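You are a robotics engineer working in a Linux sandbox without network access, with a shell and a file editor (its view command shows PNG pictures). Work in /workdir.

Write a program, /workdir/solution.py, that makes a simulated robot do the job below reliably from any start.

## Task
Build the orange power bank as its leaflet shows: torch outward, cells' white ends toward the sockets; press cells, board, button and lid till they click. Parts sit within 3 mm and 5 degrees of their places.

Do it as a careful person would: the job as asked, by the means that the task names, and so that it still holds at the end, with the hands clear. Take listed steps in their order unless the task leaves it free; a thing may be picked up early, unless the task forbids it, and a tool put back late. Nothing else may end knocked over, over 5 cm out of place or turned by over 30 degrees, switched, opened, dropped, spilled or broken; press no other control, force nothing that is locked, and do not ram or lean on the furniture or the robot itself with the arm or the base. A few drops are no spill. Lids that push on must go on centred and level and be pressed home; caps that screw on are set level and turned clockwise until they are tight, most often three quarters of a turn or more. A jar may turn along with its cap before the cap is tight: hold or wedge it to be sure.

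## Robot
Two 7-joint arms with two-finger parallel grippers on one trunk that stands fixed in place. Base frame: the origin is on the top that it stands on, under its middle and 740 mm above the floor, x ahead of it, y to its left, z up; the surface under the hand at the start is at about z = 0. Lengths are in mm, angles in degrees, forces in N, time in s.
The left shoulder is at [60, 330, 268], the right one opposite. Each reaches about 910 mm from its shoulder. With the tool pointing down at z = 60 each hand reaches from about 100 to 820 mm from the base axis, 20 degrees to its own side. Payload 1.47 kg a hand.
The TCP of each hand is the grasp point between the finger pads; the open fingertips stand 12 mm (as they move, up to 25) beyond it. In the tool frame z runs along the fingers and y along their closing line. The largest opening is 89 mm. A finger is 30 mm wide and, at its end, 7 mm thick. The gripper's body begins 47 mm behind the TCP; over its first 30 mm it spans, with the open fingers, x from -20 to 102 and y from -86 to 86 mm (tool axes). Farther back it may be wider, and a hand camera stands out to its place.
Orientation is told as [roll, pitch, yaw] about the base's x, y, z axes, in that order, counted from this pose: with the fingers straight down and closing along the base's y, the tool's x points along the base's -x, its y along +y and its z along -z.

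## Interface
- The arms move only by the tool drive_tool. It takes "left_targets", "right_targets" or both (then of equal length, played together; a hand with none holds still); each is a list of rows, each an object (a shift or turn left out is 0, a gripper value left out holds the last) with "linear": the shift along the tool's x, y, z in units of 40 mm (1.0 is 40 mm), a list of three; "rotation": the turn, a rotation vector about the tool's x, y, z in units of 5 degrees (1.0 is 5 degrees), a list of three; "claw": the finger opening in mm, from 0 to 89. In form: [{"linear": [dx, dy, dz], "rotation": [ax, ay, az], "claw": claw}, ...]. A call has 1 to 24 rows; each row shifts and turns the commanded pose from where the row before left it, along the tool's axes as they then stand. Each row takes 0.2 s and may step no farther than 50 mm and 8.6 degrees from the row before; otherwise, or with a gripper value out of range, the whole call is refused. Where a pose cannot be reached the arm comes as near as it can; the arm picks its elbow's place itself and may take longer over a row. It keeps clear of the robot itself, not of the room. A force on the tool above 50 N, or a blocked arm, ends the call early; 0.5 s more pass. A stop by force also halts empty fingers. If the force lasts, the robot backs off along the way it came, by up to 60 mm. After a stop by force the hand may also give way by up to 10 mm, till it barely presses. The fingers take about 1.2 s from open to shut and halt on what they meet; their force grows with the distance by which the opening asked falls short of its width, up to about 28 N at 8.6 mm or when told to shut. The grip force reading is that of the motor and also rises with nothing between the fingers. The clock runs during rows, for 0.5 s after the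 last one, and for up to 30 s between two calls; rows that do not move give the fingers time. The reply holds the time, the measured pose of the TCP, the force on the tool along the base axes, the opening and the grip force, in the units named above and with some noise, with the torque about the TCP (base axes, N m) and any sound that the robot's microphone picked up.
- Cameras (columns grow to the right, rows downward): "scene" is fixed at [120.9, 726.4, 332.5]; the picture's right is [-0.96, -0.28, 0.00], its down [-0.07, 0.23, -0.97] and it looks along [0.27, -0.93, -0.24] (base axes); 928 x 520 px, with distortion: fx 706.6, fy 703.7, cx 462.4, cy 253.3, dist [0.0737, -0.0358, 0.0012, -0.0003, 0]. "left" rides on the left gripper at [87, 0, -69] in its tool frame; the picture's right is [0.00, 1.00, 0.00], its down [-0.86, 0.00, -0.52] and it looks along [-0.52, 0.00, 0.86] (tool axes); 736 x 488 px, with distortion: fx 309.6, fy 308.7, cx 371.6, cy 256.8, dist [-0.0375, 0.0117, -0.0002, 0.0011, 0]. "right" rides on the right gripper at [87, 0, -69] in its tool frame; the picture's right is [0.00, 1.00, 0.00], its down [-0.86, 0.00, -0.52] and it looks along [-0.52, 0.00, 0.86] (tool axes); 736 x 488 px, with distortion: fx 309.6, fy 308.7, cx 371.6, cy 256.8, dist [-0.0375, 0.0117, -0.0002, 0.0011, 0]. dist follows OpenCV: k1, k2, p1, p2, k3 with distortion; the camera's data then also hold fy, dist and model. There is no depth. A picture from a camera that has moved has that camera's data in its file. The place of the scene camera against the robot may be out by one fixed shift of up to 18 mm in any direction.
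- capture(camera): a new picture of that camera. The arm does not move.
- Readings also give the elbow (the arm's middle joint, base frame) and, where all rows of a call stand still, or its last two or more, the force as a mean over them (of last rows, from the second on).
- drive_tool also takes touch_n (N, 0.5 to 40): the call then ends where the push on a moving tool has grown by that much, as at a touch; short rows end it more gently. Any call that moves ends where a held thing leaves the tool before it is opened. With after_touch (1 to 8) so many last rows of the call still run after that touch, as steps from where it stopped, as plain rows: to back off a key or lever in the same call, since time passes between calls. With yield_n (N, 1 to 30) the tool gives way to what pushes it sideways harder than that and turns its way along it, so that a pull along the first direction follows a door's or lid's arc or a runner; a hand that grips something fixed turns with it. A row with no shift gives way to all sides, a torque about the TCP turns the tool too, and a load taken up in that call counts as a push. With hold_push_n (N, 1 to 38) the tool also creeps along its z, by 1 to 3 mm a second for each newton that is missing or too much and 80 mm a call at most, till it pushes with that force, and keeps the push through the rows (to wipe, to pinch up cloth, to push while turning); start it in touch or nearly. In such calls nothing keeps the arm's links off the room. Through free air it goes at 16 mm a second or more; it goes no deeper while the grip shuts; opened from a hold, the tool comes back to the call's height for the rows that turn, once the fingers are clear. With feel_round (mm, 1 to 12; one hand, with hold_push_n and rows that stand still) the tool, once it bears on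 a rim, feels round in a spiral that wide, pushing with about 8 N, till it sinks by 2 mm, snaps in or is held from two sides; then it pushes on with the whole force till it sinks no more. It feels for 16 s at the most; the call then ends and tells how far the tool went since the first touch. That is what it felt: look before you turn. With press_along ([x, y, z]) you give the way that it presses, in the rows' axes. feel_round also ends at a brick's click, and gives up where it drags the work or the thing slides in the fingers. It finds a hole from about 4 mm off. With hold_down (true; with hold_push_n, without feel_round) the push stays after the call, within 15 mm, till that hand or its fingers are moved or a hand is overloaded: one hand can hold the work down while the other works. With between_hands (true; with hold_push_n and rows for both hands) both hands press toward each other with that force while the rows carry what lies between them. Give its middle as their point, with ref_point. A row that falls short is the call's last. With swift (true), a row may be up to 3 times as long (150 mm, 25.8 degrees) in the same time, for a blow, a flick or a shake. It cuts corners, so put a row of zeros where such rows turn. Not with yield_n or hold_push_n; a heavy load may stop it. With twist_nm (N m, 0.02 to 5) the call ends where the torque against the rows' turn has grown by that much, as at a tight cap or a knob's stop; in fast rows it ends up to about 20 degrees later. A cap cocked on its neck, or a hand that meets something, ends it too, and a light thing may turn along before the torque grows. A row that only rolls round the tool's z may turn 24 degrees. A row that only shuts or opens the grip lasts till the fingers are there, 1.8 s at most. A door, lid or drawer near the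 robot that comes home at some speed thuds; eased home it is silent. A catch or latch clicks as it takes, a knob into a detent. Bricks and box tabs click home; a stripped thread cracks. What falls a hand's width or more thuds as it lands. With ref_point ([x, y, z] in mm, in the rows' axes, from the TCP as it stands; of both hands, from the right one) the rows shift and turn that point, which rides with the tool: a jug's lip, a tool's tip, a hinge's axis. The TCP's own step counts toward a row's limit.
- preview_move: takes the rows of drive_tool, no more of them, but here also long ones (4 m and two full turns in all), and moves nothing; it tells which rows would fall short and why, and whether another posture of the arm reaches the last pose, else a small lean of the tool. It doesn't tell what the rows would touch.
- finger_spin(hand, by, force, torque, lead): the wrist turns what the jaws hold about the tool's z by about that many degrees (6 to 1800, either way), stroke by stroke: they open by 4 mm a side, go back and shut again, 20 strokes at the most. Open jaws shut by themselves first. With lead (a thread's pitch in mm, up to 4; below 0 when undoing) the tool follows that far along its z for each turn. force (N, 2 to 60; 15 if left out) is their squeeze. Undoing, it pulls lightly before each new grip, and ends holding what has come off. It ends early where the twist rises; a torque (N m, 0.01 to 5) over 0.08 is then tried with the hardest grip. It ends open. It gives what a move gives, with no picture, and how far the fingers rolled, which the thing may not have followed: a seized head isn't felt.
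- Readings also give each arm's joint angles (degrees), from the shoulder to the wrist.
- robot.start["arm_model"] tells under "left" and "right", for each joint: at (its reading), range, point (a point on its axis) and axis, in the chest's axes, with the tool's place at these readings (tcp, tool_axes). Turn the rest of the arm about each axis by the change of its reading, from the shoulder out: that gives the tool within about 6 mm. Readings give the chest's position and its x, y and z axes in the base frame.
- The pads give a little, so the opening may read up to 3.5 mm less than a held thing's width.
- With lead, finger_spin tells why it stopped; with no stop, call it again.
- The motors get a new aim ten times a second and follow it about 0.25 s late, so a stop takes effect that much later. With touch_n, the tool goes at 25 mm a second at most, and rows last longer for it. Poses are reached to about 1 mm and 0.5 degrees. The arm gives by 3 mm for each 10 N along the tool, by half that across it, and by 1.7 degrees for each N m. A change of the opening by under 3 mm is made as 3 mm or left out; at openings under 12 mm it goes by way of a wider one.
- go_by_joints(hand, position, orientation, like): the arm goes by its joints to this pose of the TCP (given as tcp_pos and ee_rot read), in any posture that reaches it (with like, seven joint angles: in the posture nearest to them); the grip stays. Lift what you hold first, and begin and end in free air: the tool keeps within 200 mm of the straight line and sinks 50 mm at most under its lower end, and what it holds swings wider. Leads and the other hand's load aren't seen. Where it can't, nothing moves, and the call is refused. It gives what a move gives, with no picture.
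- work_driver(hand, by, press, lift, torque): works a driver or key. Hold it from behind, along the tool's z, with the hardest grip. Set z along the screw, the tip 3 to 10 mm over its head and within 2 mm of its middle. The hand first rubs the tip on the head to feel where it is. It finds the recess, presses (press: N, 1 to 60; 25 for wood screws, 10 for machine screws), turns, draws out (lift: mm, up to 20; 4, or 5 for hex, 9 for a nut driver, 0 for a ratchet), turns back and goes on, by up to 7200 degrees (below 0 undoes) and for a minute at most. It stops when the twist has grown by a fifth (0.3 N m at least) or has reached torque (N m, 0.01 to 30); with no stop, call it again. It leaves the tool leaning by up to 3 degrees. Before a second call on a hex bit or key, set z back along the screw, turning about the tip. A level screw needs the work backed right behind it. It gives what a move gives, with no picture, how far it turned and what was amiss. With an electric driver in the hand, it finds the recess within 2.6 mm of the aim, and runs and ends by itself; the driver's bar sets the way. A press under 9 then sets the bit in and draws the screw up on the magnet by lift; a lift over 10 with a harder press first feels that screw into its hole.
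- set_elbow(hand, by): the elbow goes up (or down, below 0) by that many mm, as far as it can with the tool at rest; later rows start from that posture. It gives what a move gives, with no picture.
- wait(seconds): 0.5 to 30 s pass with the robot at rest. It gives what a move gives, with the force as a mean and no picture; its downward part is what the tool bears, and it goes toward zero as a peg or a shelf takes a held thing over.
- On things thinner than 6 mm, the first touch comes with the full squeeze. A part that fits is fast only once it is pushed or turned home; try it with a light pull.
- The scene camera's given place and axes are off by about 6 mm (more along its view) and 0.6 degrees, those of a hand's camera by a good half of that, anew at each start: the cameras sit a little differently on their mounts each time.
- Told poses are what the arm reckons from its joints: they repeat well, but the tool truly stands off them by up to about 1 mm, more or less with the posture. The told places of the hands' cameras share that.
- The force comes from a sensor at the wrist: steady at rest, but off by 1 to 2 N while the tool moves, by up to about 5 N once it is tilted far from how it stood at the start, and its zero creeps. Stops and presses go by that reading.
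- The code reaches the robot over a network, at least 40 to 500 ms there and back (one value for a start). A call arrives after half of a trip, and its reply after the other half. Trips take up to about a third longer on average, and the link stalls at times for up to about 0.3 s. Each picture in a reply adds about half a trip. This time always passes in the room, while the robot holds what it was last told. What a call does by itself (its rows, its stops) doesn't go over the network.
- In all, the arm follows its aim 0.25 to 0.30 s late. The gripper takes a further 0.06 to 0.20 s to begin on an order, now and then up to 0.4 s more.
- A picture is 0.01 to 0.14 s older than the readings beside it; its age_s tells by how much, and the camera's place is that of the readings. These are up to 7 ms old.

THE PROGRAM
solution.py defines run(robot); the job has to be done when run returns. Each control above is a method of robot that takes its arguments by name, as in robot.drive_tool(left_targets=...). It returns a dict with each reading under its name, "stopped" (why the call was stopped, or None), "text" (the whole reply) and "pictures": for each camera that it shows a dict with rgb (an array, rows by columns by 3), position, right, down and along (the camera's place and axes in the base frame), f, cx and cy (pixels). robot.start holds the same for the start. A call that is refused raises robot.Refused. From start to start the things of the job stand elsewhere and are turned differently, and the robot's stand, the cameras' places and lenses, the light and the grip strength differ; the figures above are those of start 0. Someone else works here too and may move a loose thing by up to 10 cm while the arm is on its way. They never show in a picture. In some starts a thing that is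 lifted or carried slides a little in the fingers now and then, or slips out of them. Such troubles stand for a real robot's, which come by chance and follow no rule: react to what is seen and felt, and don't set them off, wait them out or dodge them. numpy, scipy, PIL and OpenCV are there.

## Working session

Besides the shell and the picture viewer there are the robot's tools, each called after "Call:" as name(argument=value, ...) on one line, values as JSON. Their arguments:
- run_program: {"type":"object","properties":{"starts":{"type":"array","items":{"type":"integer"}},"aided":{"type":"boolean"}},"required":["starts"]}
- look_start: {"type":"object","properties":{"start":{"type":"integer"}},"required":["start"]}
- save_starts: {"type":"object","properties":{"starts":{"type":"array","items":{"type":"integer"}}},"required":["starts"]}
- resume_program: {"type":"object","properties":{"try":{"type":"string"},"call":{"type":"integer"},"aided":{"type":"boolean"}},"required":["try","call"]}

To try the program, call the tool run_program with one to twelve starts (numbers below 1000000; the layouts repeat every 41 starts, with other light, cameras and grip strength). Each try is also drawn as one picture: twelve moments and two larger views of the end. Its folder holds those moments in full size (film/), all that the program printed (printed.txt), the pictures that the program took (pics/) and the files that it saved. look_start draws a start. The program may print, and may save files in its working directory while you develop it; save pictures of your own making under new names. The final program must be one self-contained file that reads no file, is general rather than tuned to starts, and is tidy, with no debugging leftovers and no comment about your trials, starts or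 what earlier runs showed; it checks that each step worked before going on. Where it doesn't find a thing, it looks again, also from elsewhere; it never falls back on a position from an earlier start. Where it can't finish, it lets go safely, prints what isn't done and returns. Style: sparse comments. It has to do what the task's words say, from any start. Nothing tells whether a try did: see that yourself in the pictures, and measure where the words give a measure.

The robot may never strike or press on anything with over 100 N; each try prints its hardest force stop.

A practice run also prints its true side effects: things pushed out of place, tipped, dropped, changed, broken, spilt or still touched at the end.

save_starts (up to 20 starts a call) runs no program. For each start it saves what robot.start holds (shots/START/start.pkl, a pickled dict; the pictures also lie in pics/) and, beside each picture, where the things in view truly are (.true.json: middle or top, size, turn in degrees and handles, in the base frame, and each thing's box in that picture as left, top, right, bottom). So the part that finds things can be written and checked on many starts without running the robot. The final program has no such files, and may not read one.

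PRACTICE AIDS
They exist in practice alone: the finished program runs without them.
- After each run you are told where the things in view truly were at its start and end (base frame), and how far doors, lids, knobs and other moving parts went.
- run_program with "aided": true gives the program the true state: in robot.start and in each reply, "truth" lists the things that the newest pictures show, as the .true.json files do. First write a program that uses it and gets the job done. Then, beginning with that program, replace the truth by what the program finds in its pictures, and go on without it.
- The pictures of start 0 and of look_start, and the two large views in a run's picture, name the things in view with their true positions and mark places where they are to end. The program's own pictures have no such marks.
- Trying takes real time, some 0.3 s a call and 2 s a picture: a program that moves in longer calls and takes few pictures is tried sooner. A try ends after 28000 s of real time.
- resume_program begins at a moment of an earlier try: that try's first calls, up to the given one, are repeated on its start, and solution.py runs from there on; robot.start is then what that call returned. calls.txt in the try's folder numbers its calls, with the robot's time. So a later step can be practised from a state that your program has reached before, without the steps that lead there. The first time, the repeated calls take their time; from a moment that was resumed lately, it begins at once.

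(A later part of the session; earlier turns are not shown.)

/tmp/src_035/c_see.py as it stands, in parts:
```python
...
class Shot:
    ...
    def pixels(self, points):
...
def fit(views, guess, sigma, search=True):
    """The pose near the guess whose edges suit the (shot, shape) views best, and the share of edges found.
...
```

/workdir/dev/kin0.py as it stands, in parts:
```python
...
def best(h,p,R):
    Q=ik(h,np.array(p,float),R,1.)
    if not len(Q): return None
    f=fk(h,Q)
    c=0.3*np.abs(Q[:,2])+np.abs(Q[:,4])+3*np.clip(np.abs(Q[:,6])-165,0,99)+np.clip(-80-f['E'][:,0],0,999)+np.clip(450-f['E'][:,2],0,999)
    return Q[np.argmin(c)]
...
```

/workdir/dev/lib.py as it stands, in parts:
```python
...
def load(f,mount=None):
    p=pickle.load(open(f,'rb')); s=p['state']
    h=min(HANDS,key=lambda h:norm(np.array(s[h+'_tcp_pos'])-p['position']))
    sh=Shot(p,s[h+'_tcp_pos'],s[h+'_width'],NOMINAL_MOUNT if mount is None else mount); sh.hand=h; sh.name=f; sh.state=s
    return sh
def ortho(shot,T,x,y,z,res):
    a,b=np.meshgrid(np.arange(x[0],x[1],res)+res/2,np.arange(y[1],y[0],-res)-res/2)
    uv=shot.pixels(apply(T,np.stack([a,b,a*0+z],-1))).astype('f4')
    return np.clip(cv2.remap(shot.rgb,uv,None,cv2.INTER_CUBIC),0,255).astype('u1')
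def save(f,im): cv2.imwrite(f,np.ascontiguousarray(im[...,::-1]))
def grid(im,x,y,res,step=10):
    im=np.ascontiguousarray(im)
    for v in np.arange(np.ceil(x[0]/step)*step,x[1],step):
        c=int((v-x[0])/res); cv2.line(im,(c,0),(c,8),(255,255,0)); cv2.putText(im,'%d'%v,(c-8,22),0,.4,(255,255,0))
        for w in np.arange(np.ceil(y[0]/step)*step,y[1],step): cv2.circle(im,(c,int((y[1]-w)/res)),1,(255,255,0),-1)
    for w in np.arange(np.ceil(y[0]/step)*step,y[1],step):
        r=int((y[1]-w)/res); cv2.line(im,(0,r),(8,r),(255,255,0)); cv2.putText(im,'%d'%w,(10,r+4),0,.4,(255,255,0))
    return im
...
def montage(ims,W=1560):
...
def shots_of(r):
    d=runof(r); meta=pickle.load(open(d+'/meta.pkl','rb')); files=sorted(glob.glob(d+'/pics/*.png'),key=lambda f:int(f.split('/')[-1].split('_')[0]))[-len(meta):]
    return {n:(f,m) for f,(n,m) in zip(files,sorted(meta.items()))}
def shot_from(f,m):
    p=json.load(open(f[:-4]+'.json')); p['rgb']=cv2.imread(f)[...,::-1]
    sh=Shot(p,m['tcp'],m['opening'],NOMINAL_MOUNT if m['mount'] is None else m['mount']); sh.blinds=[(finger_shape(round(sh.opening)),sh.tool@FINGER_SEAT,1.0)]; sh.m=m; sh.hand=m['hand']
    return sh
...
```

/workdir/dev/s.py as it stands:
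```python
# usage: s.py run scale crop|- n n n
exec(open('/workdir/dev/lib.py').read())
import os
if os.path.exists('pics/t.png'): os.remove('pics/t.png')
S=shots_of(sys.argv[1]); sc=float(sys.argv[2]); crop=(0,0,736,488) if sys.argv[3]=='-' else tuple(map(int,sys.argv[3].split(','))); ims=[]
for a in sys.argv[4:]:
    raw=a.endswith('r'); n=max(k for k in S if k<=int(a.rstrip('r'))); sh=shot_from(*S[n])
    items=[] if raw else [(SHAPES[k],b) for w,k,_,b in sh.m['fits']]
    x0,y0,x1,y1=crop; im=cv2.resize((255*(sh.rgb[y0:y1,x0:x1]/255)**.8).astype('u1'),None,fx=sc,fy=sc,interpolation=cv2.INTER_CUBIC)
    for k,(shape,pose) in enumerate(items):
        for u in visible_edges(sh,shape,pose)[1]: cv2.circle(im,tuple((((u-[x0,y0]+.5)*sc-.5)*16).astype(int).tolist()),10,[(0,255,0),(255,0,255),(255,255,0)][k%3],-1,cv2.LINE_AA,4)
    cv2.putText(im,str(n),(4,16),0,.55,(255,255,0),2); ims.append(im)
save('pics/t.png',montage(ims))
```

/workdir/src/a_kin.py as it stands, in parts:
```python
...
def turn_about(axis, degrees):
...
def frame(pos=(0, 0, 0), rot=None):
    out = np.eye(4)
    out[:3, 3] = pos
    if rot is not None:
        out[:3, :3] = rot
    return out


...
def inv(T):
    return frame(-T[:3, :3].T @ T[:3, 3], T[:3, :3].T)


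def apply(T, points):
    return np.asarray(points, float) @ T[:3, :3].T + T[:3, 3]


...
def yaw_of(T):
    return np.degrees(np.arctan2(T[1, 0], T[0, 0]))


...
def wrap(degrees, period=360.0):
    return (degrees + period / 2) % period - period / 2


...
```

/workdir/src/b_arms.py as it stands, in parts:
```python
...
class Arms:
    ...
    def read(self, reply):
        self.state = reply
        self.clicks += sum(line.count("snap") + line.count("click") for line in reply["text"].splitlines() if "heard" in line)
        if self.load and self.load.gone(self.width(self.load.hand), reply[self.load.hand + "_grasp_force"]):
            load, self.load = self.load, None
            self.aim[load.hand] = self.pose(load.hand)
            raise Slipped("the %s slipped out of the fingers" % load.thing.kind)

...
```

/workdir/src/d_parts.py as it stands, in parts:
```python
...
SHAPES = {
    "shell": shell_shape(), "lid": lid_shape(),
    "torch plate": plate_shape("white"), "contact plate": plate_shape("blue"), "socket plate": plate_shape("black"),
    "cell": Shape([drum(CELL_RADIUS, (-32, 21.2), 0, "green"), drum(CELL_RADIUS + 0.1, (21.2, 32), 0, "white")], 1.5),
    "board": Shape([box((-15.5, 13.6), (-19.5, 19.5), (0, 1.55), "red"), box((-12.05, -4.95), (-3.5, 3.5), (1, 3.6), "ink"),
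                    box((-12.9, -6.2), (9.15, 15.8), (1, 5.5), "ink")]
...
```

```bash
cd /workdir && grep -c "left the tool" runs/*/log.txt | grep -v ":0"; tail -22 runs/040_start4/log.txt | cut -c1-330; grep -B3 -A1 "slipped out" runs/038_start{8,10,16}/log.txt | cut -c1-260
```

```text
runs/019_start4/log.txt:4
runs/033_start6/log.txt:8
runs/035_start14/log.txt:2
runs/038_start10/log.txt:2
runs/038_start11/log.txt:2
runs/038_start16/log.txt:6
runs/038_start8/log.txt:2
runs/040_start6/log.txt:6
#173 capture None {'camera': 'left'}
#174 go_by_joints right {} t=253.8 p=[517.3, -270.5, 666.3] r=[32.0, -13.9, -95.0] F=[-0.1, 0.2, -1.0] M=[-0.09, -0.08, -0.05] w=89.0 g=0.1 q=[84.4, 12.3, -86.0, 47.9, -3.2, 100.1, -88.5] dq=4.0
#175 go_by_joints left {} t=256.9 p=[294.3, 98.6, 237.9] r=[-0.2, 27.9, -179.9] F=[0.3, 0.1, 0.4] M=[-0.04, 0.09, -0.01] w=0.0 g=23.2 q=[28.1, -47.1, 27.3, 158.2, -2.3, 47.3, 52.1] dq=0.3
#176 wait None {'seconds': 0.5}
#177 capture None {'camera': 'left'}
#178 go_by_joints right {} t=259.9 p=[517.3, -270.5, 666.3] r=[32.0, -13.9, -95.0] F=[-0.1, 0.0, -0.8] M=[-0.06, -0.08, -0.02] w=89.0 g=0.2 q=[84.4, 12.3, -86.0, 47.9, -3.2, 100.1, -88.5] dq=4.0
#179 go_by_joints left {} t=264.8 p=[229.2, 58.4, 168.5] r=[0.3, 28.1, 0.2] F=[0.7, 0.4, 0.4] M=[-0.04, 0.05, 0.04] w=0.0 g=22.9 q=[49.8, -8.8, -4.9, 136.9, 19.4, 73.6, -143.9] dq=1.7
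#180 wait None {'seconds': 0.5}
#181 capture None {'camera': 'left'}
#182 go_by_joints right {} t=267.7 p=[517.3, -270.5, 666.3] r=[32.0, -13.9, -95.0] F=[-0.3, 0.2, -0.8] M=[-0.08, -0.1, -0.03] w=89.0 g=0.1 q=[84.4, 12.3, -86.0, 47.9, -3.2, 100.1, -88.5] dq=4.0
#183 go_by_joints left {} t=270.4 p=[399.1, -21.1, 168.2] r=[0.0, 28.0, 0.0] F=[0.6, 0.4, 0.2] M=[-0.06, 0.06, 0.04] w=0.0 g=22.8 q=[26.5, 24.6, 13.8, 95.0, 12.0, 83.0, -143.7] dq=1.2
#184 wait None {'seconds': 0.5}
#185 capture None {'camera': 'left'}
#186 go_by_joints right {} t=273.4 p=[517.3, -270.4, 666.3] r=[32.0, -13.9, -95.0] F=[-0.1, 0.1, -0.8] M=[-0.07, -0.08, -0.03] w=89.0 g=0.0 q=[84.4, 12.3, -86.0, 47.9, -3.2, 100.1, -88.5] dq=4.0
#187 go_by_joints left {} t=276.0 p=[230.0, -171.3, 168.5] r=[0.0, 28.1, 0.0] F=[0.3, 0.7, 0.5] M=[-0.08, 0.0, 0.05] w=0.0 g=22.3 q=[21.0, 33.9, 50.2, 96.5, 0.6, 71.4, -111.9] dq=0.3
#188 wait None {'seconds': 0.5}
#189 capture None {'camera': 'left'}
#190 go_by_joints right {} t=279.0 p=[517.3, -270.4, 666.3] r=[32.0, -13.9, -95.0] F=[-0.1, 0.1, -0.7] M=[-0.07, -0.06, -0.03] w=89.0 g=0.1 q=[84.4, 12.3, -86.0, 47.9, -3.2, 100.1, -88.5] dq=4.0
#191 go_by_joints left {} t=282.0 p=[289.9, -193.8, 100.7] r=[1.5, -6.2, 92.9] F=[0.4, 0.1, 0.2] M=[-0.03, 0.06, 0.0] w=0.0 g=22.4 q=[52.0, 33.2, 18.0, 93.1, -11.8, 61.9, -13.1] dq=1.7
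#192 go_by_joints left {} t=285.1 p=[341.1, -250.8, 168.5] r=[0.0, 27.8, -179.9] F=[0.1, 0.2, 0.3] M=[-0.04, 0.05, -0.01] w=0.0 g=23.0 q=[84.6, 31.9, -16.3, 89.8, -22.6, 52.3, 84.2] dq=1.3
#193 wait None {'seconds': 0.5}
#194 capture None {'camera': 'left'}
runs/038_start8/log.txt-#147 go_by_joints right {} t=244.1 p=[505.0, -189.1, 90.1] r=[-30.4, 7.2, 111.2] F=[-0.3, -0.2, -0.8] M=[0.04, -0.12, 0.01] w=2.4 g=24.5 q=[66.4, 10.5, -58.0, 147.8, -57.9, -9.2, 137.9] dq=3.9
runs/038_start8/log.txt-#148 go_by_joints right {} t=246.3 p=[383.3, -24.4, 104.8] r=[-17.6, -12.2, 83.3] F=[0.1, -0.5, -0.7] M=[0.08, -0.03, 0.04] w=0.0 g=22.4 q=[71.8, -1.6, -29.8, 149.1, -28.1, 13.1, 166.8] dq=6.1 ['stopped (right hand): the held thing left
runs/038_start8/log.txt-ODD #148 go_by_joints right ['stopped (right hand): the held thing left the tool; the commanded pose is now the measured one']
runs/038_start8/log.txt:>> #148 again the socket plate slipped out of the fingers
runs/038_start8/log.txt-#149 go_by_joints right {} t=253.7 p=[315.8, -200.2, 238.4] r=[-0.2, 28.1, -0.1] F=[0.4, -0.3, 0.0] M=[0.05, 0.04, -0.02] w=0.0 g=22.2 q=[63.8, -18.1, -40.3, 128.6, 0.9, 90.8, -152.6] dq=1.7
--
runs/038_start10/log.txt-#46 go_by_joints right {} t=89.8 p=[517.3, -270.2, 666.6] r=[31.9, -14.1, -94.8] F=[0.1, -0.3, 0.8] M=[0.08, 0.06, 0.04] w=88.8 g=0.1 q=[84.2, 12.6, -86.4, 47.7, -2.7, 100.2, -89.0] dq=3.6
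runs/038_start10/log.txt-#47 go_by_joints left {} t=92.3 p=[185.9, -166.8, 81.5] r=[-0.2, -12.2, -91.7] F=[0.0, -0.3, 0.6] M=[0.07, -0.01, 0.01] w=0.0 g=22.6 q=[71.5, 14.5, 3.7, 129.4, 6.7, 24.7, 157.4] dq=2.6 ['stopped (left hand): the held thing left the too
runs/038_start10/log.txt-ODD #47 go_by_joints left ['stopped (left hand): the held thing left the tool; the commanded pose is now the measured one']
runs/038_start10/log.txt:>> #47 again the torch plate slipped out of the fingers
runs/038_start10/log.txt-#48 go_by_joints right {} t=93.7 p=[517.3, -270.2, 666.6] r=[31.9, -14.1, -94.8] F=[-0.1, -0.3, 0.5] M=[0.07, 0.02, 0.05] w=88.8 g=0.0 q=[84.2, 12.6, -86.4, 47.7, -2.7, 100.2, -89.0] dq=3.6
--
runs/038_start16/log.txt-#212 drive_tool left {} t=292.5 p=[270.5, -237.0, 49.1] r=[0.1, 0.2, 179.3] F=[-0.3, -0.1, -0.3] M=[0.01, -0.03, 0.0] w=18.0 g=22.4 q=[69.6, 37.9, 0.1, 94.0, -0.3, 47.9, 69.2]
runs/038_start16/log.txt-#213 drive_tool left {} t=293.6 p=[270.4, -236.8, 73.6] r=[0.0, 0.2, 179.3] F=[-0.2, -0.1, -0.1] M=[0.01, -0.02, 0.0] w=9.2 g=0.1 q=[69.5, 35.6, 0.2, 93.4, -0.3, 50.8, 69.2] ['stopped in row 2 (left hand): the held thing left the tool;
runs/038_start16/log.txt-ODD #213 drive_tool left ['stopped in row 2 (left hand): the held thing left the tool; the commanded pose is now the measured one']
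runs/038_start16/log.txt:>> #213 again the cell slipped out of the fingers
runs/038_start16/log.txt-#214 go_by_joints right {} t=294.6 p=[517.1, -270.1, 666.5] r=[32.1, -13.8, -95.2] F=[0.5, -0.3, 0.7] M=[0.08, 0.14, 0.01] w=0.0 g=20.4 q=[85.1, 12.3, -86.6, 48.1, -3.3, 100.0, -88.3] dq=3.4
--
runs/038_start16/log.txt-#547 drive_tool right {} t=723.7 p=[314.1, -617.2, 46.1] r=[0.0, 23.9, 167.9] F=[0.5, -0.5, 0.3] M=[0.09, 0.1, 0.04] w=46.4 g=24.4 q=[35.4, 14.7, -82.4, 152.7, 83.4, 27.1, -109.3]
runs/038_start16/log.txt-#548 drive_tool right {} t=725.2 p=[314.5, -617.4, 71.3] r=[0.0, 23.9, 167.9] F=[0.2, -0.5, 0.8] M=[0.1, 0.08, 0.05] w=36.8 g=0.1 q=[54.5, 16.2, -102.6, 153.9, 75.7, 29.7, -101.9] ['stopped in row 2 (right hand): the held thing left th
runs/038_start16/log.txt-ODD #548 drive_tool right ['stopped in row 2 (right hand): the held thing left the tool; the commanded pose is now the measured one']
runs/038_start16/log.txt:>> #548 again the lid slipped out of the fingers
runs/038_start16/log.txt-#549 go_by_joints right {} t=726.1 p=[314.9, -617.0, 71.2] r=[-0.1, 23.9, 167.9] F=[0.2, -0.6, 0.9] M=[0.1, 0.08, 0.04] w=36.8 g=0.1 q=[54.4, 16.2, -102.5, 153.9, 75.9, 29.8, -101.9] dq=42.4 ['stopped (right hand): the held thing left 
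```

```bash
cd /workdir && for s in 0 1 2 54 6 9 7; do echo "== $s"; grep -E "MESS|CLOSE" runs/040_start$s/log.txt | tr '\n' ' '; python3 - <<E
import pickle
m=pickle.load(open('runs/040_start$s/meta.pkl','rb')); print(); print([k for k in m][-34:])
E
done; python3 - <<E
import pickle
m=pickle.load(open('/workdir/runs/040_start0/meta.pkl','rb')); print([t for t in m[max(m)]['truth']][:3])
E
```

```text
== 0
>> #165 MESS >> #198 CLOSE torch plate >> #212 CLOSE contact plate >> #226 CLOSE socket plate >> #241 CLOSE board >> #255 CLOSE button >> #269 CLOSE pad 
[89, 105, 108, 124, 127, 143, 146, 162, 165, 170, 174, 178, 182, 186, 190, 195, 202, 207, 210, 216, 221, 224, 230, 235, 238, 245, 250, 253, 259, 264, 267, 273, 278, 281]
== 1
>> #219 MESS >> #252 CLOSE torch plate >> #268 CLOSE contact plate >> #282 CLOSE socket plate >> #296 CLOSE button >> #310 CLOSE pad >> #324 CLOSE lid 
[133, 148, 151, 167, 170, 186, 189, 208, 211, 224, 228, 232, 236, 240, 244, 249, 258, 263, 266, 272, 277, 280, 286, 291, 294, 300, 305, 308, 314, 319, 322, 328, 333, 336]
== 2
>> #111 MESS >> #144 CLOSE torch plate >> #159 CLOSE contact plate 
[6, 9, 12, 15, 20, 24, 32, 37, 40, 56, 61, 64, 80, 83, 100, 103, 116, 120, 124, 128, 132, 136, 141, 148, 153, 156, 163, 168, 171]
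== 54
>> #187 MESS >> #220 CLOSE torch plate >> #234 CLOSE contact plate >> #248 CLOSE socket plate >> #262 CLOSE board 
[79, 84, 87, 103, 106, 120, 123, 126, 129, 137, 140, 156, 159, 176, 179, 192, 196, 200, 204, 208, 212, 217, 224, 229, 232, 238, 243, 246, 252, 257, 260, 266, 271, 274]
== 6
>> #180 MESS >> #213 CLOSE torch plate >> #227 CLOSE contact plate >> #242 CLOSE board >> #256 CLOSE button >> #270 CLOSE pad 
[95, 98, 111, 114, 117, 120, 127, 130, 148, 151, 169, 172, 185, 189, 193, 197, 201, 205, 210, 217, 222, 225, 231, 236, 239, 246, 251, 254, 260, 265, 268, 274, 279, 282]
== 9
>> #175 MESS >> #208 CLOSE torch plate >> #222 CLOSE button 
[11, 14, 18, 22, 30, 36, 39, 56, 61, 64, 81, 86, 89, 105, 108, 125, 128, 145, 148, 164, 167, 180, 184, 188, 192, 196, 200, 205, 212, 217, 220, 226, 231, 234]
== 7
>> #175 MESS >> #208 CLOSE torch plate >> #222 CLOSE contact plate >> #236 CLOSE socket plate >> #250 CLOSE board >> #264 CLOSE button >> #278 CLOSE lid 
[90, 107, 110, 126, 129, 145, 148, 164, 167, 180, 184, 188, 192, 196, 200, 205, 212, 217, 220, 226, 231, 234, 240, 245, 248, 254, 259, 262, 268, 273, 276, 282, 287, 290]
[{'name': 'orange bank shell', 'centre': [265.0, -91.0, 6.0], 'size': [188.0, 46.0, 12.0], 'yaw': -22.0, 'tilt': 0, 'foot_top_z': [0.0, 12.0]}, {'name': 'white torch plate', 'centre': [204.0, -271.0, 15.0], 'size': [2.0, 41.0, 21.0], 'yaw': -84.0, 'tilt': 0, 'foot_top_z': [4.0, 25.0]}, {'name': 'blue contact plate', 'centre': [300.0, -167.0, 9.0], 'size': [2.0, 41.0, 21.0], 'yaw': 13.0, 'tilt': 102, 'foot_top_z': [0.0, 19.0]}]
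```

```bash
cd /workdir && python3 dev/s.py 040_start0 1.05 - 170r 182r 190r 195r && cp pics/t.png pics/a.png && python3 - <<'E'
exec(open('/workdir/dev/lib.py').read())
ims=[]
for run,ns,name in (('040_start0',(216,224),'contact'),('040_start1',(272,280),'contact'),('040_start1',(286,294),'socket'),('040_start2',(148,156),'torch'),('040_start54',(224,232),'torch'),('040_start54',(238,246),'contact'),('040_start6',(231,239),'contact'),('040_start0',(259,267),'button')):
    S=shots_of(run)
    for n in ns:
        sh=shot_from(*S[n]); t=[t for t in sh.m['truth'] if name in t['name']][0]; u,v=sh.pixels(np.array(t['centre'])).astype(int)
        im=cv2.copyMakeBorder(sh.rgb,100,100,100,100,0)[v+100-70:v+100+70,u+100-92:u+100+92]
        ims.append(cv2.resize((255*(im/255)**.8).astype('u1'),None,fx=2.1,fy=2.1,interpolation=cv2.INTER_CUBIC))
save('pics/t.png',montage(ims))
E
```

```text
(no output)
```

View /workdir/pics/a.png

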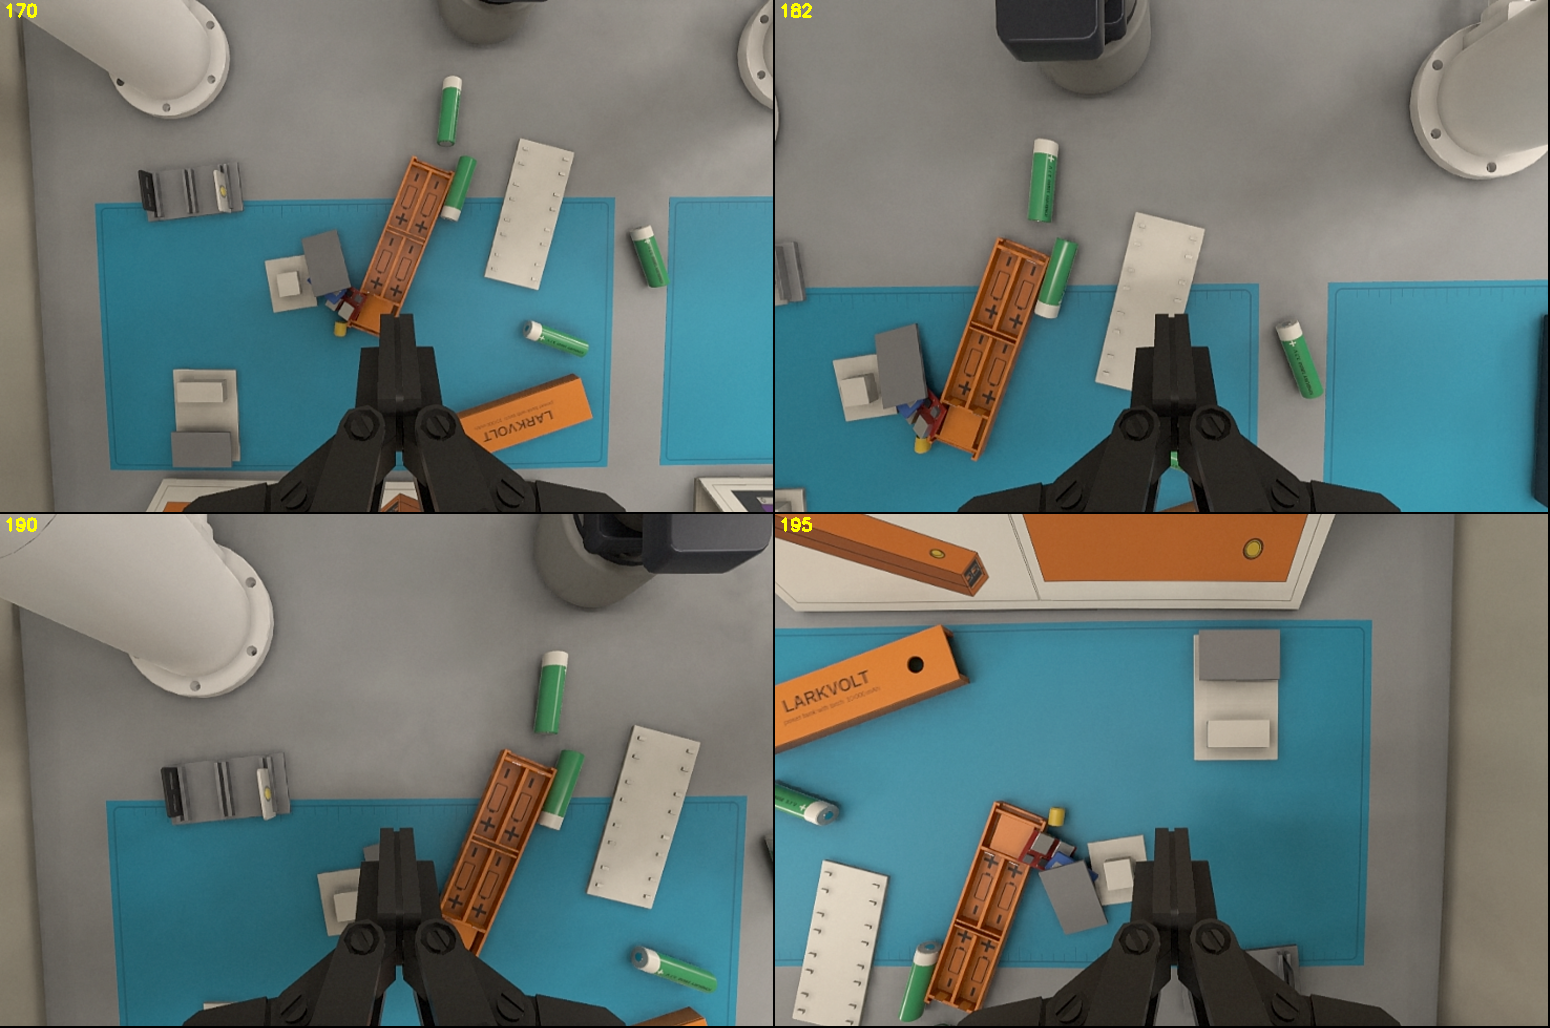

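View /workdir/pics/t.png

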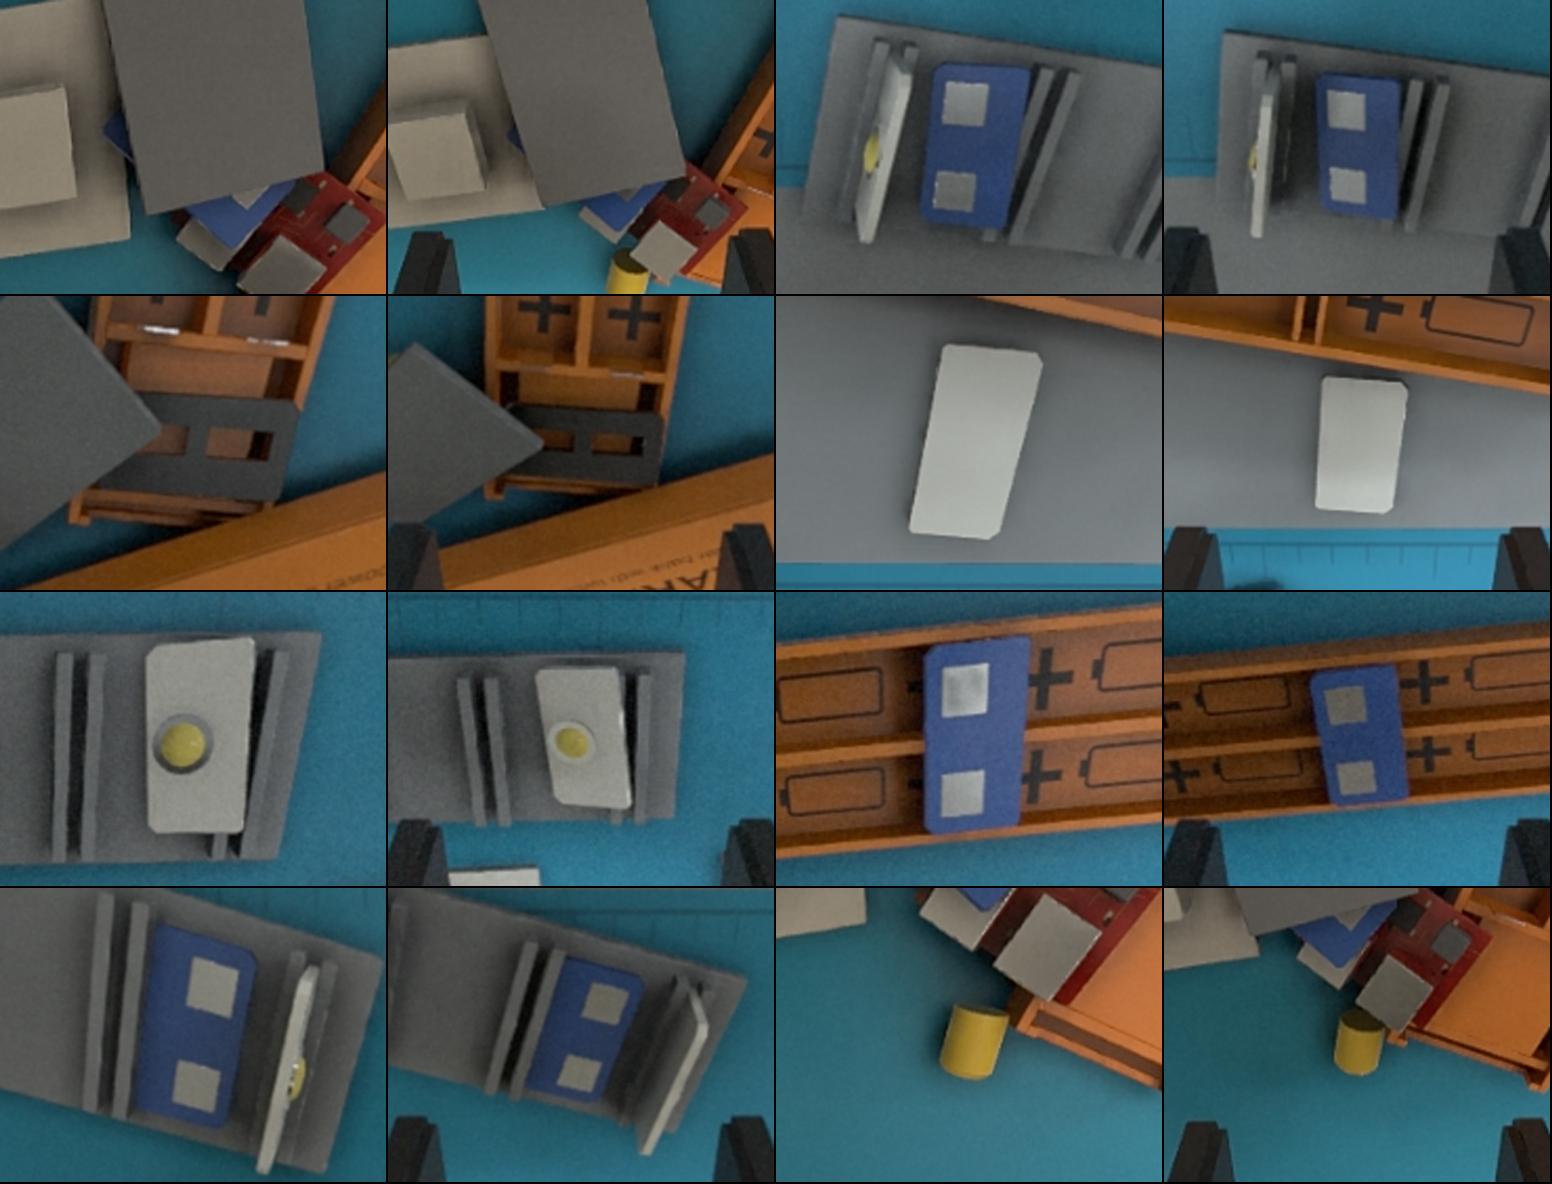

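```bash
cd /workdir && cat > dev/q1.py <<'E'
exec(open('/workdir/dev/lib.py').read())
def true_pose(t):
    return frame(t['centre'],turn_about(2,t['yaw'])@turn_about(1,t['tilt']))@frame((0,0,-10.5))
ims=[]
for run,ns,name in (('040_start54',(238,243,246),'contact'),('040_start1',(286,291,294),'socket'),('040_start2',(148,153,156),'torch'),('040_start54',(224,229,232),'torch'),('040_start6',(231,236,239),'contact'),('040_start7',(240,245,248),'socket'),('040_start7',(226,231,234),'contact'),('040_start9',(212,217,220),'torch')):
    S=shots_of(run); shots=[shot_from(*S[n]) for n in ns]; t=[t for t in shots[0].m['truth'] if name in t['name']][0]; print(t)
    shape=SHAPES[name+' plate']; best=[]
    for yaw in range(0,180,10):
      for s in (1,-1):
        G=frame(t['centre'],turn_about(2,yaw)@turn_about(1,s*t['tilt']))@frame((0,0,-10.5))
        if t['tilt']<20 and abs(wrap(yaw-t['yaw'],180))>6: continue
        best.append(fit([(x,shape) for x in shots],G,[1.5,1.5,1.5,3,3,3]))
    P,share=max(best,key=lambda b:b[1]); print(run,name,share,P[:3,2],yaw_of(P))
    for sh in shots[::2] if t['tilt']>20 else shots[:2]:
        side=np.sign(apply(inv(P),sh.camera[:3,3])[0])
        F=P@frame((side*1.25,0,0),np.array([[0,0,side],[side,0,0],[0,1,0.]]))
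        im=ortho(sh,F,(-24,24),(-3,24),0,0.125); ims.append(grid((255*(im/255)**.7).astype('u1'),(-24,24),(-3,24),.125,5))
save('pics/t.png',montage(ims))
E
python3 dev/q1.py
```

```text
{'name': 'blue contact plate', 'centre': [308.0, -117.0, 13.0], 'size': [2.0, 41.0, 21.0], 'yaw': 59.0, 'tilt': 90, 'foot_top_z': [12.0, 15.0]}
040_start54 contact 0.9530877830456546 [ 0.11 -0.99 -0.01] -133.13010325648747
{'name': 'black socket plate', 'centre': [340.0, -172.0, 12.0], 'size': [2.0, 41.0, 21.0], 'yaw': -95.0, 'tilt': 90, 'foot_top_z': [10.0, 15.0]}
040_start1 socket 0.6829803636295623 [ 1.   -0.04  0.03] -106.55058636120125
{'name': 'white torch plate', 'centre': [182.0, -137.0, 1.0], 'size': [2.0, 41.0, 21.0], 'yaw': 83.0, 'tilt': 90, 'foot_top_z': [0.0, 2.0]}
040_start2 torch 0.9761247360639912 [ 0.08  1.   -0.01] -111.37006372117456
{'name': 'white torch plate', 'centre': [251.0, -269.0, 9.0], 'size': [2.0, 41.0, 21.0], 'yaw': 91.0, 'tilt': 108, 'foot_top_z': [4.0, 14.0]}
040_start54 torch 0.9448158371803035 [ 0.12 -0.96 -0.27] -91.15890434220921
{'name': 'blue contact plate', 'centre': [248.0, -323.0, 5.0], 'size': [2.0, 41.0, 21.0], 'yaw': 71.0, 'tilt': 90, 'foot_top_z': [4.0, 6.0]}
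040_start6 contact 0.8528737564471554 [-0.29 -0.96  0.05] 52.90251183626451
{'name': 'black socket plate', 'centre': [267.0, -73.0, 14.0], 'size': [2.0, 41.0, 21.0], 'yaw': 9.0, 'tilt': 0, 'foot_top_z': [3.0, 24.0]}
040_start7 socket 0.03543711777092662 [0.02 0.   1.  ] 9.027761325315142
{'name': 'blue contact plate', 'centre': [208.0, -124.0, 11.0], 'size': [2.0, 41.0, 21.0], 'yaw': 77.0, 'tilt': 0, 'foot_top_z': [0.0, 21.0]}
040_start7 contact 0.5428108597713727 [-0.   -0.02  1.  ] 76.80243596609479
{'name': 'white torch plate', 'centre': [173.0, -253.0, 15.0], 'size': [2.0, 41.0, 21.0], 'yaw': -96.0, 'tilt': 0, 'foot_top_z': [4.0, 25.0]}
040_start9 torch 0.8230705293513118 [ 0.01 -0.    1.  ] 83.7380573209108
```

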